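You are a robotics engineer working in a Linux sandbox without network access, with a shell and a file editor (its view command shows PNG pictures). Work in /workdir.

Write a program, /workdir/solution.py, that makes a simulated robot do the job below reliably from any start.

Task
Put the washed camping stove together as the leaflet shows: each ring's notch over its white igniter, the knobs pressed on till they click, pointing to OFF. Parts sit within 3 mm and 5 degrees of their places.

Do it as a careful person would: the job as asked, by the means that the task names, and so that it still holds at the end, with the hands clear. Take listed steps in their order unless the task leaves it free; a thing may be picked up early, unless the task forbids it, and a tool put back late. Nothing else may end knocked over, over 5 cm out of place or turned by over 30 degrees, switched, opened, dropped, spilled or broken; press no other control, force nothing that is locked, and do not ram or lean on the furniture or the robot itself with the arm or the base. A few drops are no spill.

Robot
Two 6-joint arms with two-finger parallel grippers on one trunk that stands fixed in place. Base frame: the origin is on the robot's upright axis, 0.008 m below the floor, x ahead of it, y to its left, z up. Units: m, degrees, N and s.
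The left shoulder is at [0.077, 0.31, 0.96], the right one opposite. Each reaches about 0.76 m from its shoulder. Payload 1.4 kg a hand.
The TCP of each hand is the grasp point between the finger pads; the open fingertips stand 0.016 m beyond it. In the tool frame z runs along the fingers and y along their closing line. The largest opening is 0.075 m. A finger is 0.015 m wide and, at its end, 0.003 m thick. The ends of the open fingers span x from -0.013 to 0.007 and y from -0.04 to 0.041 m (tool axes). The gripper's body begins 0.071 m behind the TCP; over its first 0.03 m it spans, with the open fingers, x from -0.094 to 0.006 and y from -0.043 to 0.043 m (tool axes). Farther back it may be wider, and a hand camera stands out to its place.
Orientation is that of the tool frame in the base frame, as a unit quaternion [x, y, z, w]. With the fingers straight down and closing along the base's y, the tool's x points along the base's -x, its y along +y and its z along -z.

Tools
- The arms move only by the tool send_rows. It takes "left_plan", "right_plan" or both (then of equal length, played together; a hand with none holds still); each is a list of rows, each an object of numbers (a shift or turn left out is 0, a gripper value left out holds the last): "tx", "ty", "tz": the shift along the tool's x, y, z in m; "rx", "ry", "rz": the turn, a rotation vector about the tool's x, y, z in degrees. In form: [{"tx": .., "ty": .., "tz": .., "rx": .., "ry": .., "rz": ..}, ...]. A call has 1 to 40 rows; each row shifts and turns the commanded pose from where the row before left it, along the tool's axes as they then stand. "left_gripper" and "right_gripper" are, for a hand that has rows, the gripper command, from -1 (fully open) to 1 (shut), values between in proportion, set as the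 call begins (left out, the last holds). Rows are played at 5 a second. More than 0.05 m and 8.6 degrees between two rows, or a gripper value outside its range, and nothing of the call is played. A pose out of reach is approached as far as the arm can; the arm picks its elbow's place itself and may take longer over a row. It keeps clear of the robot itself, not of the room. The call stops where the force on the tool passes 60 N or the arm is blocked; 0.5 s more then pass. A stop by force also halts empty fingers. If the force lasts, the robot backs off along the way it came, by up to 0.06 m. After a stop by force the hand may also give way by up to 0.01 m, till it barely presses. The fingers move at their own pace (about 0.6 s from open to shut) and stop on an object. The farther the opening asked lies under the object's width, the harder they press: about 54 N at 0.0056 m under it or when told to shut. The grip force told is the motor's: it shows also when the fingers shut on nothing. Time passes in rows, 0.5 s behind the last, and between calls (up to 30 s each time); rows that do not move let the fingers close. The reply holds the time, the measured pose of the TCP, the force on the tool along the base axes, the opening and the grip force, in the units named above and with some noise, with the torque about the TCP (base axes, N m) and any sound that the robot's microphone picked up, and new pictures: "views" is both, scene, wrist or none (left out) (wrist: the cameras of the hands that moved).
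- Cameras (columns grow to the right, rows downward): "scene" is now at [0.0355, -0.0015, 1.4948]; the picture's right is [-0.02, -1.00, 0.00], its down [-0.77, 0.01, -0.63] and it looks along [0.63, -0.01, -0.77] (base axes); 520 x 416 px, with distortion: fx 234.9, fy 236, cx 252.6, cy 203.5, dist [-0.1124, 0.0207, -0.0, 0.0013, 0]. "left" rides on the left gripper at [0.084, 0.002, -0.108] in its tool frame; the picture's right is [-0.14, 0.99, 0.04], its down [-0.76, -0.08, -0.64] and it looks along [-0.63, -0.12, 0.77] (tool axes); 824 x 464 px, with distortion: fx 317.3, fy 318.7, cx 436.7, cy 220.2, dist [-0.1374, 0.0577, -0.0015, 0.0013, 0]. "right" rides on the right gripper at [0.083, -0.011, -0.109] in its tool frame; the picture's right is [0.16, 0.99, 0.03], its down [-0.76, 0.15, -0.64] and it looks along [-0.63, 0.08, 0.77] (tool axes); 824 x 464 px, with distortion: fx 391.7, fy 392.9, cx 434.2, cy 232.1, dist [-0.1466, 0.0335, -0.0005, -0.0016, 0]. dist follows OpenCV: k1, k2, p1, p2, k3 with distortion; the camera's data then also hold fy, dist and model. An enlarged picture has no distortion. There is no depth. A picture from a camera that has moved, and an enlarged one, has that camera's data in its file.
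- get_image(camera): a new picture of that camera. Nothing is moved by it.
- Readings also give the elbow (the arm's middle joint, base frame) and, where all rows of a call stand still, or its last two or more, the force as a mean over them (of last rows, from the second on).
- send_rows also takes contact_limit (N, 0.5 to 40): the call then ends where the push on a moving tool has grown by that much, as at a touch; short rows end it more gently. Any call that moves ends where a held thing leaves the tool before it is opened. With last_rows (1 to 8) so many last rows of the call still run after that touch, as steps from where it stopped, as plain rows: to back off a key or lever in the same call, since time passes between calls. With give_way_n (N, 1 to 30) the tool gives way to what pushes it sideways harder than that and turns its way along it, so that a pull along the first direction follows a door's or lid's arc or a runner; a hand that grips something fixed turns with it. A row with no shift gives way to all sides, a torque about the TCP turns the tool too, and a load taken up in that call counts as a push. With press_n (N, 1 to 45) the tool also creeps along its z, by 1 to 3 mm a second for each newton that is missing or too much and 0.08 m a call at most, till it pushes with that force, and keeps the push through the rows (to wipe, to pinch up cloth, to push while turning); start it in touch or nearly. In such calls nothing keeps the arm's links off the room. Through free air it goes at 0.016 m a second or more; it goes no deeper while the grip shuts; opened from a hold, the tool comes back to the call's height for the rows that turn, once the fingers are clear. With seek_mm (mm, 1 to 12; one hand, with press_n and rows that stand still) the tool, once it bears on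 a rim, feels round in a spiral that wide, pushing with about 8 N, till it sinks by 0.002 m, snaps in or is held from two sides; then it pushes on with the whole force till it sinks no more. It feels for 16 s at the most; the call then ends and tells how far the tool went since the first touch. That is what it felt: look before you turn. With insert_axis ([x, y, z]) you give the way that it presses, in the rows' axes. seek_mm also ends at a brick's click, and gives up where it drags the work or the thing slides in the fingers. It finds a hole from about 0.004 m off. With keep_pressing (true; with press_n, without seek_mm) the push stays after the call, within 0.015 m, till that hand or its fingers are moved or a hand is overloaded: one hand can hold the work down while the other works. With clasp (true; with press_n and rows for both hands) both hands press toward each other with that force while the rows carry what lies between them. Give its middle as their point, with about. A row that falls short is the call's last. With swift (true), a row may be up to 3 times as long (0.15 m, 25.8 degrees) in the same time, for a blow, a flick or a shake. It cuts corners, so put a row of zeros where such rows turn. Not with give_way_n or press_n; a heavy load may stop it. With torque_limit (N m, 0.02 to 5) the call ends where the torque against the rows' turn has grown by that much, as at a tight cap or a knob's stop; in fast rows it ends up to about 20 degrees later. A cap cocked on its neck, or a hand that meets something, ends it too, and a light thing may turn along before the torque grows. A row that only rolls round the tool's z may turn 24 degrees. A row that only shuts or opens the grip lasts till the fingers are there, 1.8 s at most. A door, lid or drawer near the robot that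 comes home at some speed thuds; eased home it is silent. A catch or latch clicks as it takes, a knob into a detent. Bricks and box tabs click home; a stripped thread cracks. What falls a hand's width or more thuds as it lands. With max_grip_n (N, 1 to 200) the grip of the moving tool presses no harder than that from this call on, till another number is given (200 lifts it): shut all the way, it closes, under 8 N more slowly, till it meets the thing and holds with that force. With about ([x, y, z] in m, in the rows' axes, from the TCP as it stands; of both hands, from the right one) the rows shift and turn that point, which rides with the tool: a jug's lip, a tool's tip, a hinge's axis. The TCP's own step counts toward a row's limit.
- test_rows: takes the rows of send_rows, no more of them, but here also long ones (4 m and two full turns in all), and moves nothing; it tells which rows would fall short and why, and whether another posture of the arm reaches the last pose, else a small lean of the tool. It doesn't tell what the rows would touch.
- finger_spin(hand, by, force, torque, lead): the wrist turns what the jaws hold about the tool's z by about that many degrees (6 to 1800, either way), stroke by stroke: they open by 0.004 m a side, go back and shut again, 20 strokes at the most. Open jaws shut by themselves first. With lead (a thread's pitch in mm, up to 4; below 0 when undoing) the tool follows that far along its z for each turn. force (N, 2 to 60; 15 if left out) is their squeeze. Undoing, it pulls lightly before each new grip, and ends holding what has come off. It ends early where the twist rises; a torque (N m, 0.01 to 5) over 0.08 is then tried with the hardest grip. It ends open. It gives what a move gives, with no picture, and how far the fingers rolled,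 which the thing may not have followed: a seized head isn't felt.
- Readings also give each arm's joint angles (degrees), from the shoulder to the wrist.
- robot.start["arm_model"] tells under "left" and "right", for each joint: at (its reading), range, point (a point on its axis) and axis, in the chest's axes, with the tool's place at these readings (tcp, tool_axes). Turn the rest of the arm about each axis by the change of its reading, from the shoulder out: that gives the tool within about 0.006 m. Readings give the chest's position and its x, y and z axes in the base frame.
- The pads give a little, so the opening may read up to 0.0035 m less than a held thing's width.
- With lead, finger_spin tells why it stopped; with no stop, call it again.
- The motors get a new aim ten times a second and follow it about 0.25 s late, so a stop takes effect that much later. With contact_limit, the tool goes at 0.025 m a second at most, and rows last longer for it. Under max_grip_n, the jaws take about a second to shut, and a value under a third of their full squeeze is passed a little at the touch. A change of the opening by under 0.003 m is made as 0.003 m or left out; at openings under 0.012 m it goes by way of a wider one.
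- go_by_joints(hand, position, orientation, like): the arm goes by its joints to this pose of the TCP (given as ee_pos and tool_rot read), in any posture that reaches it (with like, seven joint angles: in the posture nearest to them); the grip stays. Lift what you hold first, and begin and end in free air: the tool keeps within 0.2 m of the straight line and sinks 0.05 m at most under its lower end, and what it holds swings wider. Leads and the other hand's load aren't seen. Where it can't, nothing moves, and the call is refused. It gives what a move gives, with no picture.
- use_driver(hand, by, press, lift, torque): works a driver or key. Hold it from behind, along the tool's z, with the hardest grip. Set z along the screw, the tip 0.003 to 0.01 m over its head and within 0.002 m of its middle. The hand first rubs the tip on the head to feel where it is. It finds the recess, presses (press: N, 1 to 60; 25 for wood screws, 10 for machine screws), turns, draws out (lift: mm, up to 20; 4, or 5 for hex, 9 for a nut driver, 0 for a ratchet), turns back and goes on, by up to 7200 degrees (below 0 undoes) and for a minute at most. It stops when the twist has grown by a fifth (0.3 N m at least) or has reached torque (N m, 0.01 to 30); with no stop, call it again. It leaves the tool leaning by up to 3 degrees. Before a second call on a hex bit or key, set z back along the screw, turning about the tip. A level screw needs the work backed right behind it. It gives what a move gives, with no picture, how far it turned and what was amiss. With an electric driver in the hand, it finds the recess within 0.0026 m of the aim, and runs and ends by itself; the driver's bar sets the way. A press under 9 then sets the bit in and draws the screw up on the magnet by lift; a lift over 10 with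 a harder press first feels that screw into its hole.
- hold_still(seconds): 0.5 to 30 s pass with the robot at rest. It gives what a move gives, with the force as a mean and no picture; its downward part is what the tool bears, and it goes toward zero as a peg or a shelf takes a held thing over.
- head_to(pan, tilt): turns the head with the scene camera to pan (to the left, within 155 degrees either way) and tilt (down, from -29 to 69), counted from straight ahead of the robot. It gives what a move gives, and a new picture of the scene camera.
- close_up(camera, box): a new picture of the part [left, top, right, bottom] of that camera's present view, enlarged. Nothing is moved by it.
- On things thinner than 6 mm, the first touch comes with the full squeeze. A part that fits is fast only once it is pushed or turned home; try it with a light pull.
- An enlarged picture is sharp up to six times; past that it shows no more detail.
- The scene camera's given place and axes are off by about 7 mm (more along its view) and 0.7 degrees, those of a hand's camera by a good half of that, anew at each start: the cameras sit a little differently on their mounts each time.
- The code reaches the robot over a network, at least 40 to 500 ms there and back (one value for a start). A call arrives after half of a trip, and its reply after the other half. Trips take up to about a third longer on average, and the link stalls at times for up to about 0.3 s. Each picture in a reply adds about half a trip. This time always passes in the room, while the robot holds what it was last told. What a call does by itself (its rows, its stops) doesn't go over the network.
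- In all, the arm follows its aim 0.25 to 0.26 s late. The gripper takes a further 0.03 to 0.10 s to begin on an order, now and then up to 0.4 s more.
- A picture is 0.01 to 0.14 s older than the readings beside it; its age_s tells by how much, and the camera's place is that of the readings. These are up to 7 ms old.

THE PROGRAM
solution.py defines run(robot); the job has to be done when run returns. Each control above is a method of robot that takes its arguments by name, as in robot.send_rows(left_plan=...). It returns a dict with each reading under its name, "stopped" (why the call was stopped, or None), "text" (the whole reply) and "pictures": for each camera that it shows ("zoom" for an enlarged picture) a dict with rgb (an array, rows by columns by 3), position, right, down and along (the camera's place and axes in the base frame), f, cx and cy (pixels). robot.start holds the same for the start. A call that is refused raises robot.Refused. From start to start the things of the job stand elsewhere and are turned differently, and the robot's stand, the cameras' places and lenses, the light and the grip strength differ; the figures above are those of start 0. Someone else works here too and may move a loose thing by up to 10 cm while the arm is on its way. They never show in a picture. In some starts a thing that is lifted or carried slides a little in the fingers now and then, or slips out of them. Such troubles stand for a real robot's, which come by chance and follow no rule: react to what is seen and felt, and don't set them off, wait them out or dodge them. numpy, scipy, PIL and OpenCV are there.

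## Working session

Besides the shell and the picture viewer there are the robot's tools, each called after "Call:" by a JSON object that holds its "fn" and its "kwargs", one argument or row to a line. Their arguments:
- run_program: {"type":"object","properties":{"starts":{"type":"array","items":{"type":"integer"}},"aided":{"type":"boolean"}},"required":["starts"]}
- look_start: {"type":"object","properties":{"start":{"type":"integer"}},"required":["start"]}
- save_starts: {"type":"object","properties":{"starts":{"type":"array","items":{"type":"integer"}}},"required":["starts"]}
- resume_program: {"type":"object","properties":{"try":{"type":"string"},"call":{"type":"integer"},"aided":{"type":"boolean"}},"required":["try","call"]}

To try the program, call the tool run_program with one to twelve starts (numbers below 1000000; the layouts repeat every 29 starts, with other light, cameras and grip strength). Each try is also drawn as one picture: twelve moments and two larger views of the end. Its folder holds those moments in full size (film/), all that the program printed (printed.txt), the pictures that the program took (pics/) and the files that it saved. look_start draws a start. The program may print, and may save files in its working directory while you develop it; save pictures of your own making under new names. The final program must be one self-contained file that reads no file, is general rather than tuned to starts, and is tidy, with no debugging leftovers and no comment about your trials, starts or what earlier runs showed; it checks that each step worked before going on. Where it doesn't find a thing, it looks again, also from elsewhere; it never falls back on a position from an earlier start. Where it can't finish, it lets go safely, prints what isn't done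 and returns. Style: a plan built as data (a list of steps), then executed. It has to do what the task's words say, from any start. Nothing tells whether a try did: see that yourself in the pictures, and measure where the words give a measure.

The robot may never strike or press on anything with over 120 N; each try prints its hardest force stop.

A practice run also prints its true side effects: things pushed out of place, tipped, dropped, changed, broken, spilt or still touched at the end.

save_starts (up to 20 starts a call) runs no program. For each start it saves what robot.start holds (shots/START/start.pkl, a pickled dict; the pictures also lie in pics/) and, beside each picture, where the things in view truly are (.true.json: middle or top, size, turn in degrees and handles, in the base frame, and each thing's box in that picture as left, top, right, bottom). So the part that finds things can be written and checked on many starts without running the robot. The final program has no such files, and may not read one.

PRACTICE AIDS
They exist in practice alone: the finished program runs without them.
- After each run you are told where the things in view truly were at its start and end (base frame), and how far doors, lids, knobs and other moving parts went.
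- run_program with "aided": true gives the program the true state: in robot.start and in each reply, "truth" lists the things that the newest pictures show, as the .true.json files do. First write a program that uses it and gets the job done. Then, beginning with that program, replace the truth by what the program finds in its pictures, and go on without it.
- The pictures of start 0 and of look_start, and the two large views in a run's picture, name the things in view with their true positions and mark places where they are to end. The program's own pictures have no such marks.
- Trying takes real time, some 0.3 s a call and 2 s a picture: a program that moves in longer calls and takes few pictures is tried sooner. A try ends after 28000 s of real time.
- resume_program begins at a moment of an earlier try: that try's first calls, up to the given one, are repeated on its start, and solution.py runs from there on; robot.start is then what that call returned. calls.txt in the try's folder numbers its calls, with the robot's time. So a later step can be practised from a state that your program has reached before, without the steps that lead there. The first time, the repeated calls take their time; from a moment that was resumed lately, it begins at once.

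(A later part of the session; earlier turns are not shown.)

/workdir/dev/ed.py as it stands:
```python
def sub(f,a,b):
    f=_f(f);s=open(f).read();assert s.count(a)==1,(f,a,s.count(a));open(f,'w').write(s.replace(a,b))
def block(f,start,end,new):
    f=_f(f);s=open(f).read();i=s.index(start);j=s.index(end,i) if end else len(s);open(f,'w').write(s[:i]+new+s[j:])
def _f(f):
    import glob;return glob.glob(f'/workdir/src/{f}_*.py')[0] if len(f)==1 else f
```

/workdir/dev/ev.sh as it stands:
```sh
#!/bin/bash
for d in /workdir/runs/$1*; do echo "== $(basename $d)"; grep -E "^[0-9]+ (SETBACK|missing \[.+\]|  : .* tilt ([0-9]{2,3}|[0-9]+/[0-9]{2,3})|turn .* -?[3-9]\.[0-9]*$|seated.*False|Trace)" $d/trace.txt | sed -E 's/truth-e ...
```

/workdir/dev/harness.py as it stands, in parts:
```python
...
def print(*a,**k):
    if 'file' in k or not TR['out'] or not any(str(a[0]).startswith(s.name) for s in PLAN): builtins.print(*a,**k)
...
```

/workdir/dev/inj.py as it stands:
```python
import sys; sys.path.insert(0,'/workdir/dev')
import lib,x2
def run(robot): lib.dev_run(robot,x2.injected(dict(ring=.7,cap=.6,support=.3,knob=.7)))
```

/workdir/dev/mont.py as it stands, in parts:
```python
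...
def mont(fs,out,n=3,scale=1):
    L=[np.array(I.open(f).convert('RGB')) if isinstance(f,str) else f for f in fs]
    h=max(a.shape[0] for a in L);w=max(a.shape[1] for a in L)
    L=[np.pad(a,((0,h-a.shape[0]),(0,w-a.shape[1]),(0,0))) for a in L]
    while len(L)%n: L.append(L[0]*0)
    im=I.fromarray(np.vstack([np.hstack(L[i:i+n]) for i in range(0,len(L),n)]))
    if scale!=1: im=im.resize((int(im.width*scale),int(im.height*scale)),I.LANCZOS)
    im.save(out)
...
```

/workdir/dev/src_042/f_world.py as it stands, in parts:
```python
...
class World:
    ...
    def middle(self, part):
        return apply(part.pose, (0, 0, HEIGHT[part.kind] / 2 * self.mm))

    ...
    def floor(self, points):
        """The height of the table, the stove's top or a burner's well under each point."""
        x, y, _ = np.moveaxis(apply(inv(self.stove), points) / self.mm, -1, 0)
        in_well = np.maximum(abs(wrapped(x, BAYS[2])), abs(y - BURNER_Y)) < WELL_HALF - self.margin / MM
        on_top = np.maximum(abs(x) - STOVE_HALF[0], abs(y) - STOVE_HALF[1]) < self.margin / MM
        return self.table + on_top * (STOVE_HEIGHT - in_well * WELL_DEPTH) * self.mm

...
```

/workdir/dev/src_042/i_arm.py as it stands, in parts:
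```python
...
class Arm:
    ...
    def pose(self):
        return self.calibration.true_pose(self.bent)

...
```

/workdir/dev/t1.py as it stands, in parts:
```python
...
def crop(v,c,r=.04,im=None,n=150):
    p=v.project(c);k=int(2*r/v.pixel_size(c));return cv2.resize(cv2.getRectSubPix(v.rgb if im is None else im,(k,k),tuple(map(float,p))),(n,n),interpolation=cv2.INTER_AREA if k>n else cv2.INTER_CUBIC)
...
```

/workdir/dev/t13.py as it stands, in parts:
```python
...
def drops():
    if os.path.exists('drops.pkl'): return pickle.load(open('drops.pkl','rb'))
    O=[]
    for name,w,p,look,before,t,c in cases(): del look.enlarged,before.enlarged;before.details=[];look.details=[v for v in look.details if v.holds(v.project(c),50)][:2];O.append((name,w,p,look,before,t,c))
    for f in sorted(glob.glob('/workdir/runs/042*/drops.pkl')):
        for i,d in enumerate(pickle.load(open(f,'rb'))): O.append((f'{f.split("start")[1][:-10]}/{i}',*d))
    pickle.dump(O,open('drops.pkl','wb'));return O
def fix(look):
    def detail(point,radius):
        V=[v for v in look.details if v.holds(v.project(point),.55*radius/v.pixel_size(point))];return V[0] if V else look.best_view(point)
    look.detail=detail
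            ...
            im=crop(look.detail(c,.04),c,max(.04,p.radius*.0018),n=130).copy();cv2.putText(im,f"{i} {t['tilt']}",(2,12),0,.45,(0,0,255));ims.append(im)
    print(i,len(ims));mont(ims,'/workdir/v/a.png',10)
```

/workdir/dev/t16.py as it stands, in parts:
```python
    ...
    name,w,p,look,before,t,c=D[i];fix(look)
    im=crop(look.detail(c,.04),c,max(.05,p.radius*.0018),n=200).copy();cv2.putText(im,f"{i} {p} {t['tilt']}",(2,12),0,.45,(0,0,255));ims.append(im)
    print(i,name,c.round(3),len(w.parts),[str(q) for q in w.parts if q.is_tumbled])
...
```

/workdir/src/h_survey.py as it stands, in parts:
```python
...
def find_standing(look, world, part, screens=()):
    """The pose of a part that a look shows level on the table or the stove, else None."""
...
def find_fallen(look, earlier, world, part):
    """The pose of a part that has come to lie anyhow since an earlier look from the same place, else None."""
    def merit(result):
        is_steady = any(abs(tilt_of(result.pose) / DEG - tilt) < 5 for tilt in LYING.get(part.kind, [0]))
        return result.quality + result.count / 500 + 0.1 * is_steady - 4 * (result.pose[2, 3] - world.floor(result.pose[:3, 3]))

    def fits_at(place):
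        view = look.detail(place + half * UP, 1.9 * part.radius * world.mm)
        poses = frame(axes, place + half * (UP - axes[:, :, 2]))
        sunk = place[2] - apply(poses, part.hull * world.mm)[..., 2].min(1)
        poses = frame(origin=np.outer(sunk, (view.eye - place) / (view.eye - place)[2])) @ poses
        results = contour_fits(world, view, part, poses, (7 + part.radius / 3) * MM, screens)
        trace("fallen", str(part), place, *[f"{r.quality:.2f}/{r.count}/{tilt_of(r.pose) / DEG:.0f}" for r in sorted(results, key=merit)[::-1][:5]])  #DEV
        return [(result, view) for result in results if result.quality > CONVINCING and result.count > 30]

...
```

```bash
cd /workdir/dev && cat > t17.py <<'E'
from t13 import *
import sys
D=drops();ims=[];R=[]
lib.trace=lambda tag,*a:R.append((tag,*a))
for i in map(int,sys.argv[1:]):
    name,w,p,look,before,t,c=D[i];fix(look);R.clear()
    P=find_standing(look,w,p)
    if P is None: P=find_fallen(look,before,w,p)
    m=w.middle(replace(p,pose=P))
    for x in (c,m):
        im=crop(look.detail(x,.04),x,max(.06,p.radius*.0018),n=160).copy();cv2.putText(im,f"{i} {p} {t['tilt']}",(2,12),0,.45,(0,0,255));ims.append(im)
    print(i,name,[(round(r[3].quality,2),r[3].count) for r in R if r[0]=='lead'][-1:],[(r[2].round(2),r[3:5]) for r in R if r[0]=='fallen'],[r[2] for r in R if r[0]=='news'])
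mont(ims[::2]+ims[1::2],'/workdir/v/a.png',len(ims)//2)
E
python t17.py 20 21 50 54 55 58 70
```

```text
20 11/2 [(np.float64(0.1), 25)] [(array([0.47, 0.27, 0.74]), ('0.72/60/170', '0.69/59/170')), (array([0.44, 0.25, 0.79]), ('0.42/47/53', '0.45/46/18')), (array([0.39, 0.34, 0.74]), ('0.87/66/107', '0.68/42/73'))] [array([0.59], dtype=float32), array([0.43], dtype=float32)]
21 11/3 [(np.float64(0.96), 39)] [] []
50 14/11 [(np.float64(0.81), 142)] [] []
54 18/3 [(np.float64(0.95), 32)] [] []
55 18/4 [(np.float64(0.95), 32)] [] []
58 18/7 [(np.float64(0.97), 37)] [] []
70 2/9 [(np.float64(0.87), 169)] [] []
```

View /workdir/v/a.png

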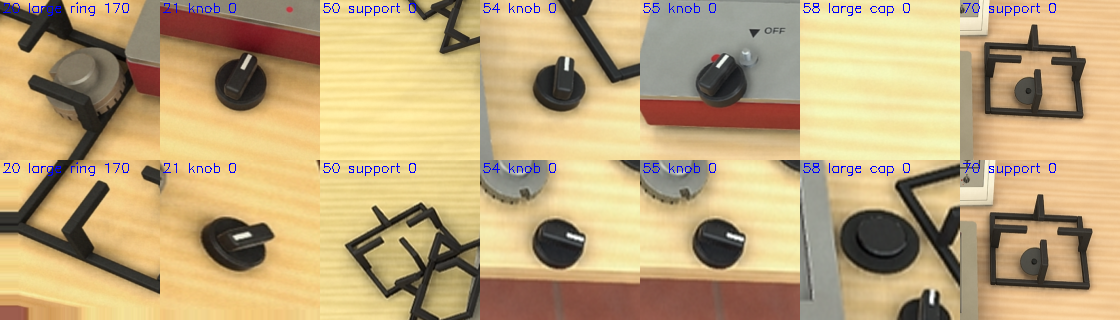

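```bash
cd /workdir/dev && python - <<'E'
from ed import *
sub('h',"return result.quality + result.count / 500 + 0.1 * is_steady - 4 * (result.pose[2, 3] - world.floor(result.pose[:3, 3]))",
"height = result.pose[2, 3] - world.floor(result.pose[:3, 3])\n        return result.quality + result.count / 350 + 0.1 * is_steady - 4 * height")
sub('h',"if result.quality > CONVINCING and result.count > 30]","if result.quality > 0.55 and result.count > 35]")
E
cat x2.py; cat ../src/i_arm.py; cp inj.py ../solution.py
```

```text
from lib import *
import lib
def injected(P,tilts=(50,100)):
  def main(robot):
    rng=np.random.default_rng(int(robot.start['pictures']['scene']['f']*1000) if 'scene' in robot.start.get('pictures',{}) else 1);done=set();_travel=Job.travel
    def travel(s,arm,goal,opening=None):
        p=arm.load
        if p and not s.upset and id(p) not in done:
            done.add(id(p))
            if rng.random()<P[p.kind]:
                path=clear_path(s.world,arm,goal,arm.width);k=rng.integers(len(path)//5,3*len(path)//4+1);end=path[k]
                a=rng.uniform(*tilts)*DEG*(p.kind!='support')
                for h in np.arange(0,.15,.01):
                    q=[raised(path[k],h)@frame(rotation((0,-b,0))) for b in np.linspace(0,a,8)];q=[x for x in q if arm.leeway(x)>3*DEG]
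                    if q and hand_gaps(s.world,np.array(q),.075,p).min()>.025: break
                s.surveyed=False;arm.follow([*path[:k+1],*q]);arm.set_fingers(WIDEST if p.kind!='support' else .03);arm.load=None
                if q: arm.follow([raised(x,.02) for x in q[::-1]])
                arm.load=p;arm.set_fingers(0);raise Setback(f'INJECTED {p}')
        _travel(s,arm,goal,opening)
    Job.travel=travel
    run(robot)
  return main
# ---------------------------------------------------------------- an arm

WIDEST = 0.075
BEARING = 8 * MM         # a tool that stays this far above its command is held up by more than friction


class Setback(Exception):
    """A step did not work out; the job looks again and has another go."""


class Arm:
    def __init__(self, robot, name):
        self.robot, self.name, self.side = robot, name, SIDES[name]
        self.calibration = Calibration(self.side)
        self.play = 0.0                  # of the shoulder's gear
        self.load = self.hold = None     # the part in the hand, and its pose in the tool frame
        self.weight = 0.0                # of that part
        self.sounds = []
        self.reading = self.command = self.read_pose(robot.start)
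        self.told_mount = self.mount = inv(self.reading) @ View(robot.start["pictures"][name]).told
        self.rest = tool_pose(PARKED * [1, self.side, 1], self.side * 70 * DEG, 12 * DEG)
        self.note(robot.start)

    def read_pose(self, reply):
        return frame(Rotation.from_quat(reply[f"{self.name}_tool_rot"]).as_matrix(), reply[f"{self.name}_ee_pos"])

    def note(self, reply):
        self.track(self.read_pose(reply))
        self.width = reply[f"{self.name}_width"]
        self.force = np.array(reply[f"{self.name}_ft_force"])
        self.sounds += re.findall(r"\w+", str(reply.get("heard") or ""))

    def track(self, reading):
        before, after = Posture(self.side, np.array([self.reading, reading])).angles[:, 0]
        self.play = np.clip(self.play + before - after, -BACKLASH, BACKLASH)
        self.calibration.fade(reading)
        self.reading = reading

    @property
    def bent(self):
        """The reading, moved by what the motors can't feel: the play of the shoulder and the flex of the links."""
        swing = Posture(self.side, self.reading).error_terms()[0]
        return nudged(self.reading, self.play * swing - FLEX * offset(self.reading, self.command))

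    @property
    def pose(self):
        return self.calibration.true_pose(self.bent)

    def leeway(self, poses):
        """How far the joints stay from their limits, both as they truly stand and as they are read."""
        return np.minimum(*Posture(self.side, np.array([poses, self.calibration.reading_for(poses)])).leeway)

    def send(self, commands, opening=None, pace=0.03, pause=0):
        """Lead the commanded pose through the given ones, by at most `pace` a row, as far as each is in reach."""
        rows, served = [], []
        for number, command in enumerate(commands, 1):
            step = offset(self.command, command)
            count = 1 + int(max(norm(step[:3]) / pace, norm(step[3:]) / (8 * DEG)))
            served += [number] * count
            for _ in range(count):
                shift, turn = step.reshape(2, 3) / count @ self.command[:3, :3]
                rows.append(dict(zip(("tx", "ty", "tz", "rx", "ry", "rz"), [*shift.tolist(), *(turn / DEG).tolist()])))
                self.command = nudged(self.command, step / count)
        rows, served = rows + [{}] * pause, served + [len(commands)] * pause
        fingers = {} if opening is None else {f"{self.name}_gripper": float(max(1 - 2 * opening / WIDEST, -1))}
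        for first in range(0, len(rows), 40):
            reply = self.robot.send_rows(**{f"{self.name}_plan": rows[first:first + 40]}, **fingers)
            self.note(reply)
            trace("send", self, len(rows), fingers, reply)  #DEV
            if reply["stopped"]:
                self.command = self.reading
                raise Setback(f"the {self.name} arm {reply['stopped']}")
            if short := re.search(r"out of reach.*?row (\d+)", reply["text"]):
                self.command = self.reading
                return self.send(commands[served[first + int(short[1]) - 1]:], pace=pace)

    def carrying(self, readings, relief=0.0):
        """The commands that hold the tool at these readings under the weight of its load, less a relief."""
        if not self.load:
            return readings
        return Posture(self.side, readings).straining((self.weight - relief) * UP, self.hold[:3, 3])

    @property
    def lag(self):
        """How far the tool stays above the place where its command would hold it in free air."""
        return (self.carrying(self.reading) - self.command)[2, 3]

    def weigh(self, trust):
        """Correct the weight of a freely hanging load by how far the arm sags."""
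        if self.load:
            give = (self.carrying(self.reading) - self.carrying(self.reading, 1.0))[2, 3]
            usual = WEIGHT[self.load.kind]
            self.weight = np.clip(self.weight - trust * self.lag / give, 0.3 * usual, 2.3 * usual)

    def follow(self, path, opening=None, pace=0.03):
        self.send(self.carrying(self.calibration.reading_for(np.array(path))), opening, pace, pause=1)

    def rise(self, height):
        """Pull up lightly; tells whether the hand came along, which it doesn't while it holds what is fast."""
        start = self.pose
        self.follow([start, raised(start, height)], pace=0.01)
        return (self.pose - start)[2, 3] > height / 4

    def settle(self, goal, tolerance, tries=8):
        """Work the soft joints toward a pose till the tool is over it; its height matters less."""
        for _ in range(tries):
            miss = offset(self.pose, goal)
            if norm(miss[:2]) < tolerance and abs(miss[2]) < 3 * MM and norm(miss[3:]) < 0.8 * DEG:
                break
            if distance(self.carrying(self.reading), self.command) > 0.04:
                raise Setback(f"something holds the {self.name} hand back")
            miss[2] = max(miss[2], -8 * MM) * (abs(miss[2]) > 2 * MM)
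            self.send([nudged(self.command, miss)], pace=0.008)
            self.weigh(0.2)

    def lower(self, goal, stride):
        """Go down to a pose in strides, till the tool is there or bears on something; returns the height left."""
        miss = goal[:3, 3] - self.pose[:3, 3]
        for _ in range(20):
            if miss[2] > -0.8 * MM or self.lag > 2 * BEARING:
                break
            self.send([frame(origin=[*miss[:2], np.clip(miss[2], -stride, -2 * MM)]) @ self.command], pace=0.008)
            before, miss = miss, goal[:3, 3] - self.pose[:3, 3]
            trace("down", offset(goal, self.pose), self.lag)  #DEV
            if miss[2] - before[2] < 0.7 * MM and (self.lag > BEARING or self.force[2] > 4):
                break
        return -miss[2]

    def press(self, force):
        """Push down on whatever the tool bears on, and a little outward if that spares the soft wrist."""
        posture = Posture(self.side, self.reading)
        outward = np.cross(posture.axes[1], UP)
        pushes = (share * force * (slant * outward - UP) for share in np.arange(1, 0, -0.02) for slant in np.arange(5) / 20)
        self.send([posture.straining(next(push for push in pushes if posture.give(push) < MOST_GIVE))], pace=0.02)

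    def rub(self, goal):
        """Circle over a pose with the load barely bearing, so that a part which rests on a rim drops in."""
        middle = frame(origin=(goal - self.pose)[:3, 3] * [1, 1, 0]) @ self.carrying(self.reading, 1.0)
        spiral = np.tile(level(circle(1, 8), 0), (3, 1)) * np.linspace(3 * MM, 7 * MM, 24)[:, None]
        self.send([middle, *frame(origin=spiral) @ middle, middle], pace=0.008)

    def drag(self, way):
        """Slide what the fingers hold along the table, pulling only as hard as it takes."""
        start, force, come = self.reading, 3.0, 0.0
        for _ in range(30):
            if come > norm(way) or force > 25:
                break
            posture = Posture(self.side, frame(origin=come * unit(way)) @ start)
            self.send([posture.straining(force * unit(way))], pace=0.008)
            before, come = come, (self.reading - start)[:3, 3] @ unit(way)
            force += np.clip(1 - (come - before) / (3 * MM), -1, 1) * 1.5
            trace("drag", force, come)  #DEV
        self.press(0)

    def set_fingers(self, opening):
        self.send([], opening, pause=1)

    def picture(self, box=None):
        view = take_picture(self.robot, self.name, box)
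        self.track(view.told @ inv(self.told_mount))
        view.pose = self.pose @ self.mount
        return view

    def fingers(self):
        return finger_shape(round(self.width, 3)), self.pose

    def find_fingers(self):
        """Learn how the camera sits on its bracket from where it sees the open fingers."""
        view, (shape, tool) = self.picture(), self.fingers()
        _, start = match(view, shape, [tool], shifts(12 * MM, 1.5 * MM, view.pose[:3, :2].T), 1.5 * MM)[0]
        result = fit([view], shape, tool, [4 * MM] * 3 + [0.003] * 3, np.array([4, 3, 2, 1, 1]) * MM,
                     about=view.pose, start=start)
        trace("fingers", self.name, result, offset(self.mount, inv(result.pose) @ view.pose))  #DEV
        if result.share > 0.6:
            self.mount = inv(result.pose) @ view.pose
        return result.share > 0.6
```

Call:
{"fn": "run_program", "kwargs": {
  "starts": [23,26,28],
  "aided": true
}}

```text
start 23: the program ran to its end; ended at 755 s after 517 calls; force stops 5, the hardest at 67 N; side effects: none; picture: runs/043_start23/film.png
truly, at the start (base frame, m): medium burner ring middle [0.304, -0.355, 0.758], turned 155.0 degrees; medium burner cap middle [0.398, -0.032, 0.752], turned 25.0 degrees; pan support middle [0.471, 0.325, 0.767], turned 18.0 degrees; small burner ring middle [0.331, -0.173, 0.758], turned -131.0 degrees; small burner cap middle [0.383, -0.319, 0.752], turned -173.0 degrees; pan support middle [0.71, 0.239, 0.767], turned -73.0 degrees; large burner ring middle [0.552, -0.381, 0.758], turned -114.0 degrees; large burner cap middle [0.392, 0.114, 0.752], turned 60.0 degrees; pan support middle [0.669, -0.412, 0.767], turned -16.0 degrees; stove knob middle [0.392, 0.227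, 0.758], turned -4.0 degrees; stove knob middle [0.553, 0.183, 0.758], turned -110.0 degrees; stove knob middle [0.373, -0.423, 0.758], turned -164.0 degrees; camping stove middle [0.575, -0.081, 0.781], turned -99.0 degrees
truly, at the end (base frame, m): medium burner ring middle [0.619, 0.059, 0.809], turned -100.0 degrees; medium burner cap middle [0.398, -0.032, 0.752], turned 25.0 degrees; pan support middle [0.471, 0.325, 0.767], turned 18.0 degrees; small burner ring middle [0.421, -0.159, 0.76], turned -177.0 degrees; small burner cap middle [0.383, -0.319, 0.752], turned -173.0 degrees; pan support middle [0.71, 0.239, 0.767], turned -73.0 degrees; large burner ring middle [0.573, -0.228, 0.809], turned -99.0 degrees; large burner cap middle [0.392, 0.114, 0.752], turned 60.0 degrees; pan support middle [0.669, -0.418, 0.767], turned -13.0 degrees; stove knob middle [0.392, 0.227, 0.758], turned -4.0 degrees; stove knob middle [0.553, 0.183, 0.758], turned -110.0 degrees; stove knob middle [0.373, -0.423, 0.758], turned -164.0 degrees
Not done: seat the rings with their notches over the igniters; put the caps on the rings; set the pan supports into the wells; press the knobs on, pointing to OFF
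cpu 218

start 26: the program ran to its end; ended at 2565 s after 1488 calls; force stops 0; side effects: cs knob on the floor; picture: runs/043_start26/film.png
truly, at the start (base frame, m): medium burner ring middle [0.421, 0.028, 0.744], turned 84.0 degrees; medium burner cap middle [0.582, -0.278, 0.737], turned 3.0 degrees; pan support middle [0.412, 0.574, 0.754], turned 164.0 degrees; small burner ring middle [0.441, -0.036, 0.744], turned 79.0 degrees; small burner cap middle [0.405, 0.325, 0.737], turned -161.0 degrees; pan support middle [0.641, 0.615, 0.754], turned -14.0 degrees; large burner ring middle [0.458, -0.171, 0.744], turned 75.0 degrees; large burner cap middle [0.429, 0.119, 0.737], turned -91.0 degrees; pan support middle [0.763, -0.123, 0.754], turned 106.0 degrees; stove knob middle [0.409, 0.38, 0.744], turned -117.0 degrees; stove knob middle [0.447, 0.227, 0.744], turned 169.0 degrees; stove knob middle [0.569, -0.154, 0.744], turned 88.0 degrees; camping stove middle [0.63, 0.214, 0.769], turned -85.0 degrees
truly, at the end (base frame, m): medium burner ring middle [0.638, 0.371, 0.798], turned -85.0 degrees; medium burner cap middle [0.639, 0.371, 0.81], turned 30.0 degrees; pan support middle [0.652, 0.217, 0.806], turned -175.0 degrees; small burner ring middle [0.653, 0.217, 0.798], turned -85.0 degrees; small burner cap middle [0.653, 0.217, 0.81], turned 113.0 degrees; pan support middle [0.639, 0.371, 0.806], turned 5.0 degrees; large burner ring middle [0.667, 0.063, 0.798], turned -84.0 degrees; large burner cap middle [0.666, 0.063, 0.81], turned -146.0 degrees; pan support middle [0.666, 0.062, 0.806], turned -175.0 degrees; stove knob middle [0.519, 0.359, 0.805], turned -86.0 degrees; stove knob middle [0.481, 0.019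, 0.005], turned 98.0 degrees; stove knob middle [0.548, 0.051, 0.805], turned -86.0 degrees
Not done: press the knobs on, pointing to OFF
cpu 638

start 28: the program ran to its end; ended at 1645 s after 1245 calls; force stops 0; side effects: none; picture: runs/043_start28/film.png
truly, at the start (base frame, m): medium burner ring middle [0.35, 0.153, 0.748], turned 146.0 degrees; medium burner cap middle [0.333, -0.001, 0.741], turned -151.0 degrees; pan support middle [0.449, 0.521, 0.758], turned 115.0 degrees; small burner ring middle [0.484, -0.212, 0.748], turned -57.0 degrees; small burner cap middle [0.34, 0.251, 0.741], turned -87.0 degrees; pan support middle [0.644, 0.476, 0.758], turned -31.0 degrees; large burner ring middle [0.514, -0.373, 0.748], turned -21.0 degrees; large burner cap middle [0.373, -0.145, 0.741], turned -57.0 degrees; pan support middle [0.651, -0.335, 0.758], turned 172.0 degrees; stove knob middle [0.525, 0.412, 0.748], turned 180.0 degrees; stove knob middle [0.335, 0.069, 0.748], turned -149.0 degrees; stove knob middle [0.355, -0.374, 0.748], turned -34.0 degrees; camping stove middle [0.56, 0.071, 0.774], turned -88.0 degrees
truly, at the end (base frame, m): medium burner ring middle [0.578, 0.229, 0.803], turned -88.0 degrees; medium burner cap middle [0.578, 0.229, 0.815], turned -165.0 degrees; pan support middle [0.579, 0.228, 0.811], turned 92.0 degrees; small burner ring middle [0.584, 0.072, 0.803], turned -88.0 degrees; small burner cap middle [0.584, 0.072, 0.815], turned 174.0 degrees; pan support middle [0.583, 0.072, 0.811], turned 2.0 degrees; large burner ring middle [0.588, -0.085, 0.803], turned -88.0 degrees; large burner cap middle [0.588, -0.085, 0.815], turned -11.0 degrees; pan support middle [0.587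, -0.085, 0.811], turned -178.0 degrees; stove knob middle [0.456, 0.225, 0.809], turned -88.0 degrees; stove knob middle [0.461, 0.068, 0.809], turned -88.0 degrees; stove knob middle [0.466, -0.089, 0.809], turned -88.0 degrees
The stove is put together.
cpu 161
```

```bash
cd /workdir && dev/ev.sh 043 | cut -c1-200 | head -90
```

```text
== 043_start23
69 INJECTED medium ring
83 : medium ring [ 0.65 -0.06 0.83] [-1.9 0.8 2.4] tilt 170/169.8
132 INJECTED small ring
146 : small ring [ 0.42 -0.15 0.76] [-0.2 0.3 -0.4] tilt 48/48.6
149 the right arm : the force on the tool passed its limit at 60 N (the readings are from after the stop)
161 : small ring [ 0.42 -0.15 0.77] [ 0.4 -0.1 -1.7] tilt 48/50.1
168 the right arm : the force on the tool passed its limit at 66 N (the readings are from after the stop)
180 : small ring [ 0.42 -0.15 0.77] [ 0.5 0. -1.7] tilt 48/49.0
183 the right arm : the force on the tool passed its limit at 60 N (the readings are from after the stop)
235 INJECTED large ring
253 something holds the right hand back
280 something holds the right hand back
396 : small ring [ 0.68 -0.45 0.76] [-77.5 99.5 -2.2] tilt 0/43.4
489 : small ring [ 0.66 -0.33 0.77] [-84.6 108.6 45.4] tilt 0/73.8
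489 the small ring can't be brought to its place
499 : small ring [ 0.66 -0.33 0.77] [-84.4 108.5 45.1] tilt 0/73.8
499 the small ring can't be brought to its place
508 : small ring [ 0.68 -0.45 0.76] [-113.8 222.2 48.9] tilt 0/43.4
508 the small ring can't be brought to its place
517 : small ring [ 0.68 -0.45 0.76] [-113.8 222.3 48.9] tilt 0/43.4
== 043_start26
69 INJECTED medium ring
85 : medium ring [0.48 0.01 0.73] [1.3 0.7 0.4] tilt 43/44.0
123 the small ring is not where it was
153 INJECTED large ring
169 : large ring [ 0.55 -0.08 0.76] [2.4 1.2 0.5] tilt 123/122.4
205 : large ring [0.55 0.09 0.81] [ 1.1 -0.4 -1. ] tilt 90/90.0
258 INJECTED small ring
273 : small ring [ 0.59 -0.1 0.75] [1.9 2.5 0.6] tilt 180/179.3
328 : small ring [0.43 0.02 0.74] [1.5 1. 0.4] tilt 90/89.8
659 INJECTED medium cap
842 seated support (2.7 -0.8 -0.2 -0.1 -0.2 -0.6) False
985 the support does not go into its place
1118 INJECTED knob
1152 INJECTED knob
1169 missing ['knob']
1272 : knob [0.54 0.04 0.81] [11.7 2.4 1.9] tilt 0/176.1
1272 the knob can't be brought to its place
1285 : knob [0.54 0.04 0.81] [12.3 2.2 1.1] tilt 0/178.7
1285 the knob can't be brought to its place
1298 : knob [0.54 0.04 0.81] [12.3 2.1 0.9] tilt 0/178.3
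1298 the knob can't be brought to its place
1311 : knob [0.54 0.04 0.81] [11.9 2.2 1.2] tilt 0/178.4
1324 : knob [0.54 0.04 0.81] [12.6 2. 0.8] tilt 0/179.7
1424 : knob [0.54 0.04 0.81] [10.2 2. 3.9] tilt 0/179.0
1488 : knob [0.54 0.04 0.81] [10.8 1.9 3.5] tilt 0/178.5
== 043_start28
70 INJECTED medium ring
85 : medium ring [0.51 0.16 0.8 ] [ 2.1 0.7 -5.1] tilt 60/59.7
145 INJECTED small ring
160 : small ring [ 0.55 -0.08 0.79] [-2.2 -0.3 -0.4] tilt 48/49.4
169 the fingers have not closed squarely on the small ring
184 : small ring [ 0.56 -0.08 0.8 ] [ 1.1 -0.7 -2.9] tilt 90/89.7
240 INJECTED large ring
256 : large ring [ 0.61 -0.24 0.75] [-1.2 -0.6 -0.8] tilt 180/179.7
295 : large ring [ 0.47 -0.15 0.81] [-1.4 -0.5 -1.2] tilt 90/90.6
580 the small cap is not where it was
660 INJECTED small cap
913 INJECTED knob
931 : knob [ 0.41 -0.04 0.75] [-0.9 0.5 -2.5] tilt 130/128.5
970 : knob [ 0.46 -0.01 0.81] [-1. 0.5 -0.3] tilt 130/131.8
1033 INJECTED knob
```

```bash
cd /workdir && cat src/g_planning.py
```

```text
# ---------------------------------------------------------------- planning

LEANS = np.array([-10, 0, 10, 15, 20, 27, 34, 40, 45, 50, 55, 60, 65]) * DEG
STOP_COST = 4            # of putting a part down on its way, against the awkwardness of a grip
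SWING_ROOM = 26          # millimetres between the open fingers and a bar that lies askew to them
HOVER = 30 * MM          # a held part waits this far over the place where it is to stand
WAIST = {"ring": 18, "cap": 7, "knob": 5}    # the height at which a round part is widest
# The tilts in degrees at which a round part can come to rest, and the greatest from which it falls upright.
LYING = {"ring": (0, 48, 90, 180), "cap": (0, 180), "knob": (0, 88, 130, 180)}
TOPPLING = {"ring": 20, "cap": 80, "knob": 48}


@dataclass
class Grip:
    pose: np.ndarray         # of the tool, in the part's frame
    lean: float
    lever: float             # from the part's axis to the pads
    width: float
    opening: float
    cost: float


def pinch(point, heading, lean):
    """The tool pose whose fingertips reach down to a point and close on the upright line through it."""
    lowest = np.array([6.8 if lean >= 0 else -5.0, 0, 15.7]) * MM
    behind = 6 * MM * (np.cos(2 * lean) if lean >= 0 else -np.cos(3 * lean))
    return upright(point, heading) @ tool_pose((-behind, 0, 0), 0, lean) @ frame(origin=-lowest)


def grips_for(part, mm):
    """Every way to pinch an upright part, up to its symmetry."""
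    around = np.arange(24) * 15
    # headings, distance short of the part's axis, height of the fingertips, width, cost
    styles = {"ring": [(around[abs(wrapped(around, 180)) >= 30], 0, RING_SPIGOT + 3, 2 * part.radius, 0)],
              "cap": [([0], 0, 2, 2 * part.radius, 0), ([0], 0, CAP_SPIGOT + 0.3, 2 * part.radius, 8)],
              "knob": [([90, 270], 0, 14, 12, 0), (around, 0, 2.5, 2 * part.radius, 1.5)],
              "support": [([0], short, 33, 7.5, (short - 31) / 12) for short in (31, 37, 43, 50, POST)]}
    grips = []
    for (headings, short, height, width, cost), lean in itertools.product(styles[part.kind], LEANS):
        pose = pinch((-short * mm, 0, height * mm), 0, lean)
        cost += ((lean - 10 * DEG) / (30 * DEG)) ** 2
        plays = ((12, 0), (5, 2)) + ((SWING_ROOM, 0.3),) * (short == POST)
        grips += [Grip(turned, lean, short * mm, width * mm, width * mm + play * MM, cost + extra)
                  for turned in upright((0, 0, 0), np.multiply(headings, DEG)) @ pose for play, extra in plays]
    return grips


@functools.lru_cache(maxsize=None)
def hand_balls(opening):
    """Middles and radii of balls that stand for the fingers, the gripper's body and the camera."""
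    sections, half, balls = np.array(FINGER_SECTIONS), opening / MM / 2, []
    for z in (15.7, 7, -2, -11, -19, -27, -35, -44, -53, -66):
        _, back, front, inner, outer = (np.interp(z, sections[:, 0], column) for column in sections.T)
        balls += [(x, side * (half + y), z, (15.7 - z) / 25)
                  for x, y in ((back, outer), (front, inner), (front, outer)) for side in (1, -1)]
    balls += [(x, y, z, 16) for x in (-84, -4) for y in (-33, 0, 33) for z in (-72, -100)]
    balls += [(40, 0, -125, 18)] + [(x, y, z, 15) for x, z in ((77, -114), (91, -130)) for y in (-15, 15)]
    balls = np.array(balls) * MM
    return balls[:, :3], balls[:, 3]


def hand_gaps(world, poses, opening, moving=None):
    middles, radii = hand_balls(round(opening, 3))
    return (world.gaps(apply(poses, middles), moving) - radii).min(-1)


def grip_costs(world, arm, part, grips, places):
    """For the part at each place and each grip, how awkward that is for the arm; inf if it can't be done."""
    poses = places[..., None, :, :] @ np.array([grip.pose for grip in grips])
    openings = np.array([grip.opening for grip in grips])
    costs = np.full(poses.shape[:-2], np.inf)
    hopeful = Posture(arm.side, poses).leeway > 0
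    for opening in set(openings):
        chosen = hopeful & (openings == opening)
        if chosen.any():
            tools, places_of = np.unique(poses[chosen].round(6), axis=0, return_inverse=True)
            leeway = np.minimum(arm.leeway(tools), arm.leeway(raised(tools, HOVER)))
            gap, gap_above = (hand_gaps(world, raised(tools, lift), opening, part) for lift in (0, 10 * MM))
            awkward = 2 * np.exp(-abs(leeway) / (10 * DEG)) + 7 * np.exp(-abs(gap_above) / (3 * MM))
            costs[chosen] = np.where((leeway > 0) & (gap > 0), awkward, np.inf)[places_of.ravel()]
    return costs + [grip.cost for grip in grips]


def swung_places(world, part):
    """(cost, place) of a pan support that closing fingers would swing round one of its posts."""
    post, options = frame(origin=(-POST * world.mm, 0, 0)), []
    for quarter, swing in itertools.product(range(4), (-35, -25, -15, -8, 8, 15, 25, 35)):
        place = part.pose @ upright((0, 0, 0), quarter * np.pi / 2) @ post @ upright((0, 0, 0), swing * DEG) @ inv(post)
        if world.gaps(apply(place, level(part.outline, 5) * world.mm), part).min() > 0:
            options.append((6 + abs(swing) / 10, place))
    return options


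def overhang(world, points):
    """How far each point lies outside the ground that the things show to be table."""
    things = np.vstack([world.extent] + [world.body(part) for part in world.parts if not part.is_tumbled])
    sides = ConvexHull(things[:, :2]).equations
    return (points[..., :2] @ sides[:, :2].T + sides[:, 2]).max(-1)


def free_spots(world, part):
    """Level spots amid the other things or on the stove with room for the part, the handiest first."""
    spots = apply(world.stove, grid(0.6, 0.02, np.eye(3)[:2]))
    reach = norm(part.outline, axis=1).max() * world.mm
    spots = spots[overhang(world, spots) < -reach]
    spots[:, 2] = world.floor(spots)
    rim = level(np.r_[circle(reach + 12 * MM, 24), circle(reach / 2, 8)], 3 * MM)
    is_level = (world.floor(spots[:, None] + level(circle(reach), 0)) == spots[:, 2:]).all(1)
    spots = spots[is_level & (world.gaps(spots[:, None] + rim, part).min(1) > 0)]
    room = (world.gaps(spots[:, None] + rim * [1.6, 1.6, 1], part) > 0).mean(1)
    chosen = []
    for spot in spots[np.argsort(norm(spots - [0.35, 0, world.table], axis=1) - room)]:
        if len(chosen) < 20 and all(norm(spot - other) > 0.06 for other in chosen):
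            chosen.append(spot)
    return chosen


def resting_places(world, part):
    """Poses in which the part can be put down and taken anew: on free spots, or a short hop away."""
    yaws = np.arange(0, 360 / SYMMETRY[part.kind], 30) * DEG
    hops = frame(origin=level(np.r_[circle(0.02, 8), circle(0.045, 12)], 0)) @ part.pose
    feet = apply(hops, level(np.r_[part.outline, part.outline / 2], 10) * world.mm)
    is_clear = (world.gaps(feet, part) > 5 * MM) & (overhang(world, feet) < 0.01)
    is_on_table = part.pose[2, 3] < world.table + 0.01 and tilt_of(part.pose) < 3 * DEG
    return np.concatenate([upright(spot, yaws) for spot in free_spots(world, part)] + [hops[is_clear.all(1) & is_on_table]])


@dataclass
class Leg:
    """One carry: the arm takes the part, seen as at `source`, by this grip and stands it at `goal`."""
    part: Part
    arm: object
    grip: Grip
    source: np.ndarray
    goal: np.ndarray
    last: bool


def carrying_leg(world, arms, part, seat, shunned):
    """The first carry on the easiest way to the seat, with stops to change hands or grips where needed.

    With shunned points, the way begins with a stop that is clear of them.
    """
    grips, count = grips_for(part, world.mm), SYMMETRY[part.kind]
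    alike = upright((0, 0, 0), np.arange(count) * 2 * np.pi / count)

    def costs_at(places, amid):
        return np.concatenate([grip_costs(amid, arm, part, grips, places) for arm in arms], -1)

    options = [(0, part.pose @ turn) for turn in alike] + (swung_places(world, part) if part.kind == "support" else [])
    extra, sources = map(np.array, zip(*options))
    facts = [(grip.lean, grip.lever, grip.width, grip.opening) for grip in grips]
    leans, levers, widths, openings = np.array(facts * len(arms)).T
    variety = np.random.default_rng(part.tries).random(len(leans)) * np.clip(part.tries - 1, 0, 3)
    taking = costs_at(sources, world) + extra[:, None] + variety
    taking[np.ix_(extra > 0, openings < SWING_ROOM * MM)] = np.inf
    goals, roomy = (seat @ alike)[None], replace(world, margin=World.margin)
    standing = costs_at(goals, roomy) + np.clip(leans / (8 * DEG) - 5.5, 0, None) ** 2    # a flat hand sees little
    if part.kind == "knob":    # it is pressed on by its bar, best in a stiff posture
        tools = seat @ np.array([grip.pose for grip in grips])
        gives = np.concatenate([Posture(arm.side, tools).give(-40 * UP) for arm in arms])
        standing += np.where(widths > part.radius * world.mm, np.inf, 5 * (gives / MOST_GIVE) ** 6)
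    if part.kind == "support":    # it is heavy, and droops when it is held far from its middle
        standing += np.clip(levers / (5 * world.mm) - 7.5, 0, None) ** 2
    if shunned is not None or (taking.min(0) + standing[0].min(0)).min() > STOP_COST + 2:
        goals = np.r_[goals, resting_places(roomy, part)[:, None] @ alike]
        standing = np.concatenate([standing] + [costs_at(some, roomy) for some in np.array_split(goals[1:], 20)])
    easiest = standing.min(1)
    between = np.array([(row + easiest).min(1) for row in easiest]) + STOP_COST
    onward = np.r_[0, np.full(len(goals) - 1, np.inf)]
    for _ in range(3):
        onward = np.minimum(onward, (between + onward).min(1))
    if shunned is not None:
        apart = norm(goals[:, :1, :2, 3] - shunned[:, :2], axis=2).min(1)
        onward[0] = onward[apart < 1.4 * part.radius * world.mm + 0.01] = np.inf
    effort = 2 * WEIGHT[part.kind] * norm(goals[:, 0, :3, 3] - part.pose[:3, 3], axis=1) * (onward > 0)
    totals = taking.min(0) + easiest + (effort + onward)[:, None]
    stop, choice = np.unravel_index(totals.argmin(), totals.shape)
    if np.isinf(totals[stop, choice]):
        return None
    return Leg(part, arms[choice // len(grips)], grips[choice % len(grips)], sources[taking[:, choice].argmin()],
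               goals[stop][standing[stop][:, choice].argmin()], stop == 0)


def resting_on(world, part, poses, height):
    """The poses, raised or lowered till the part just touches a level plane."""
    return raised(poses, height - apply(poses, part.hull * world.mm)[..., 2].min(-1))


def righting_leg(world, arms, part):
    """A carry that swings a tumbled part round the closing line, as far toward upright as a hand can."""
    def lying(waist, bearing, tilt):
        return upright(waist, bearing) @ frame(rotation((0, tilt, 0))) @ raised(np.eye(4), -WAIST[part.kind] * world.mm)

    waist, tilt = apply(part.pose, UP * WAIST[part.kind] * world.mm), tilt_of(part.pose)
    width, around = 2 * part.radius * world.mm, np.arange(0, 360, 15) * DEG
    styles = itertools.product((0, np.pi), np.r_[-36, -28:65:9] * DEG, ((7, 0), (3, 3), (0.5, 8)), ((12, 0), (5, 2)))
    grips = [Grip(inv(lying(0, 0, tilt)) @ pinch(-depth * MM * UP, heading, lean), lean, 0, width, width + play * MM,
                  shallow + tight) for heading, lean, (depth, shallow), (play, tight) in styles]
    sources = lying(waist, np.arctan2(part.pose[1, 2], part.pose[0, 2]) + around, tilt)
    askew = norm(sources[:, :3, 2] - part.pose[:3, 2], axis=1)    # the closing pads put a little of that right
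    sources, askew = sources[askew < 0.4], askew[askew < 0.4]
    roomy, goals, remaining = replace(world, margin=World.margin), [], []
    for rank, spot in enumerate(free_spots(roomy, part)):
        for end in np.r_[np.linspace(0, TOPPLING[part.kind], 6), LYING[part.kind][1:]]:
            topple = part.radius * world.mm * np.sin(end * DEG) ** 2 * (end <= TOPPLING[part.kind])
            goals += list(resting_on(world, part, upright(spot, around[::2]) @ lying((topple, 0, 0), 0, end * DEG), spot[2]))
            remaining += [end / 6 + 3 * STOP_COST * (end > TOPPLING[part.kind]) + rank / 5] * len(around[::2])
    legs = [(np.inf, None)]
    for arm in arms:
        taking = grip_costs(world, arm, part, grips, sources) + 20 * askew[:, None]
        for grip, costs in zip(grips, taking.T):
            if costs.min() < np.inf:
                totals = grip_costs(roomy, arm, part, [grip], np.array(goals))[:, 0] + remaining + costs.min()
                legs.append((totals.min(), Leg(part, arm, grip, sources[costs.argmin()], goals[totals.argmin()], False)))
    return min(legs, key=lambda pair: pair[0])[1]


def next_leg(world, arms, part, seat, shunned=None):
    """The next carry for the sake of a part: what lies over it goes first, and it is stood up before it travels."""
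    if above := world.lying_over(part):
        return next_leg(world, arms, above[-1], world.seat(above[-1].kind, world.bay_for(above[-1])), world.body(part))
    return righting_leg(world, arms, part) if part.is_tumbled else carrying_leg(world, arms, part, seat, shunned)


def clearing_leg(world, arms, part, seat):
    """A carry that takes another loose part out of the way of the hand that is to fetch this one."""
    fixed = [other for other in world.parts if other.bay is not None or other is part]
    wish = next_leg(replace(world, parts=fixed), arms, part, seat)
    for other in world.parts:
        if wish and other not in fixed:
            tool, opening = wish.source @ wish.grip.pose, wish.grip.opening
            if hand_gaps(replace(world, parts=[other]), tool, opening) < 0:
                shunned = apply(tool, hand_balls(opening)[0])
                return next_leg(world, arms, other, world.seat(other.kind, world.bay_for(other)), shunned)
    return None


def plan_leg(world, arms, part, seat):
    """What to carry next; only where all else fails may the hand brush past things."""
    for margin in World.margin - np.arange(4) * 3 * MM:
        errand = replace(world, margin=margin), arms, part, seat
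        if leg := next_leg(*errand) or clearing_leg(*errand):
            trace("margin", margin)  #DEV
            return leg
    return None


def sweep(side, start, goal):
    """Closely spaced tool poses that swing round the shoulder from one pose to another."""
    ends, shoulder = np.array([start, goal]), SHOULDER * [1, side, 0]
    swings = Posture(side, ends).angles[:, 0]
    local = inv(upright(shoulder, swings)) @ ends
    headings = np.arctan2(-local[:, 0, 1], local[:, 1, 1])
    leans = inv(upright(local[:, :3, 3], headings)) @ local
    values = np.c_[swings, headings, local[:, :3, 3], [np.zeros(6), offset(*leans)]]
    turn = abs(np.diff(swings + headings)[0]) + norm(values[1, 5:])
    values = np.linspace(*values, 2 + int(max(norm(goal[:3, 3] - start[:3, 3]) / 0.025, turn / (7 * DEG))))
    return upright(shoulder, values[:, 0]) @ upright(values[:, 2:5], values[:, 1]) @ nudged(leans[0], values[:, 5:])


def within_reach(side, poses, bend=JOINT_LIMITS[0, 2] + 5 * DEG):
    """Each pose, drawn toward the shoulder till the arm gets there with its elbow bent so far."""
    inward = unit((SHOULDER * [1, side, 0] - poses[..., :3, 3]) * [1, 1, 0])
    drawn_in = frame(origin=np.multiply.outer(np.arange(18) * 0.008, inward)) @ poses
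    postures = Posture(side, drawn_in)
    leeway = np.minimum(postures.leeway, postures.angles[..., 2] - bend).clip(max=0)
    return np.take_along_axis(drawn_in, leeway.argmax(0)[None, ..., None, None], 0)[0]


def vantage(side, tool):
    """A pose over a grip from which the camera looks down on the part; a flat hand is tipped up for it."""
    excess = max(np.pi - tilt_of(tool) - 34 * DEG, 0)
    return within_reach(side, raised(tool, HOVER + 0.15 * excess) @ frame(rotation((0, excess, 0))), 56 * DEG)


def clear_path(world, arm, goal, opening):
    """A way for the hand and what it holds, no higher than the things below it call for."""
    path, lifts = sweep(arm.side, arm.pose, goal), np.arange(25) * 0.01
    poses = within_reach(arm.side, raised(path, lifts[:, None]))
    gaps = hand_gaps(world, poses, opening, arm.load)
    if arm.load:
        body = np.r_[arm.load.hull, level(arm.load.outline / 2, 0)] * world.mm
        gaps = np.minimum(gaps, world.gaps(apply(poses @ arm.hold, body), arm.load).min(-1))
    room, growth = (0.025 + 0.008 * WEIGHT[arm.load.kind], 0.4) if arm.load else (0.05, 0.12)    # loads make the arm trail
    steps = np.arange(len(path)) * growth * room
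    wanted = np.minimum(np.minimum(gaps[0, 0] + steps, gaps[0, -1] + steps[::-1]), room)
    needed = lifts[np.minimum(gaps, wanted).argmax(0)]
    tops = maximum_filter1d(np.where(needed > 0, path[:, 2, 3] + needed, 0), 3)
    tops = np.minimum(np.maximum.accumulate(tops), np.maximum.accumulate(tops[::-1])[::-1])
    chosen = np.clip(np.round((tops - path[:, 2, 3]) / lifts[1]), 0, len(lifts) - 1).astype(int)
    up, down = poses[:chosen[0], 0], poses[:chosen[-1], -1]
    return np.r_[up[2::2], poses[chosen, np.arange(len(path))], down[2::2][::-1], [goal]]


def way_out(world, part):
    """The level shift, if any, that frees a part from under the stove's rim or the edge of a neighbour."""
    ways = level(np.r_[[(0, 0)], circle(12 * MM, 12)], 0)
    gaps = world.gaps(apply(part.pose, level(part.outline, 20) * world.mm) + ways[:, None], part).min(1)
    is_hemmed_in = gaps[0] < 6 * MM and part.pose[2, 3] < world.table + 0.01
    return frame(origin=ways[gaps.argmax()] * is_hemmed_in)


def viewpoints(world, arm, count=6):
    """Tool poses, well apart in every joint, from which the hand's camera sees the stove."""
    poses = []
    for x, lean, swing, span in itertools.product((-170, -85, 0, 85, 170), (5, 20, 35), (-45, 0, 45), (0.22, 0.28, 0.34)):
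        target = world.on_stove(x, -30, 0)[:3, 3]
        heading = np.arctan2(*(target - SHOULDER * [1, arm.side, 1])[1::-1])
        pose = tool_pose((0, 0, 0), heading + swing * DEG, lean * DEG)
        poses.append(frame(pose[:3, :3], target - apply(pose @ arm.mount, span * unit(np.array([0, -0.25, 1])))))
    poses = np.array(poses)
    poses = poses[(Posture(arm.side, poses).leeway > 8 * DEG) & (poses[:, 2, 3] > world.stove[2, 3] + 0.09)]
    angles, chosen = Posture(arm.side, poses).angles * [3, 2, 1, 1, 1, 0.5], [poses[:, 2, 3].argmax()]
    while len(chosen) < count:
        chosen.append(norm(angles[:, None] - angles[chosen], axis=2).min(1).argmax())
    return poses[chosen]


def lookouts(world, arm):
    """Tool poses from which the hand's camera overlooks its side of the table, and behind things."""
    shoulder = upright(SHOULDER * [1, arm.side, 0], arm.side * np.array([25, -5, -35]) * DEG)
    return [swing @ tool_pose((out, 0, world.table + 0.26), 0, lean * DEG)
            for swing in shoulder for out, lean in ((0.27, 8), (0.44, 24))]
```

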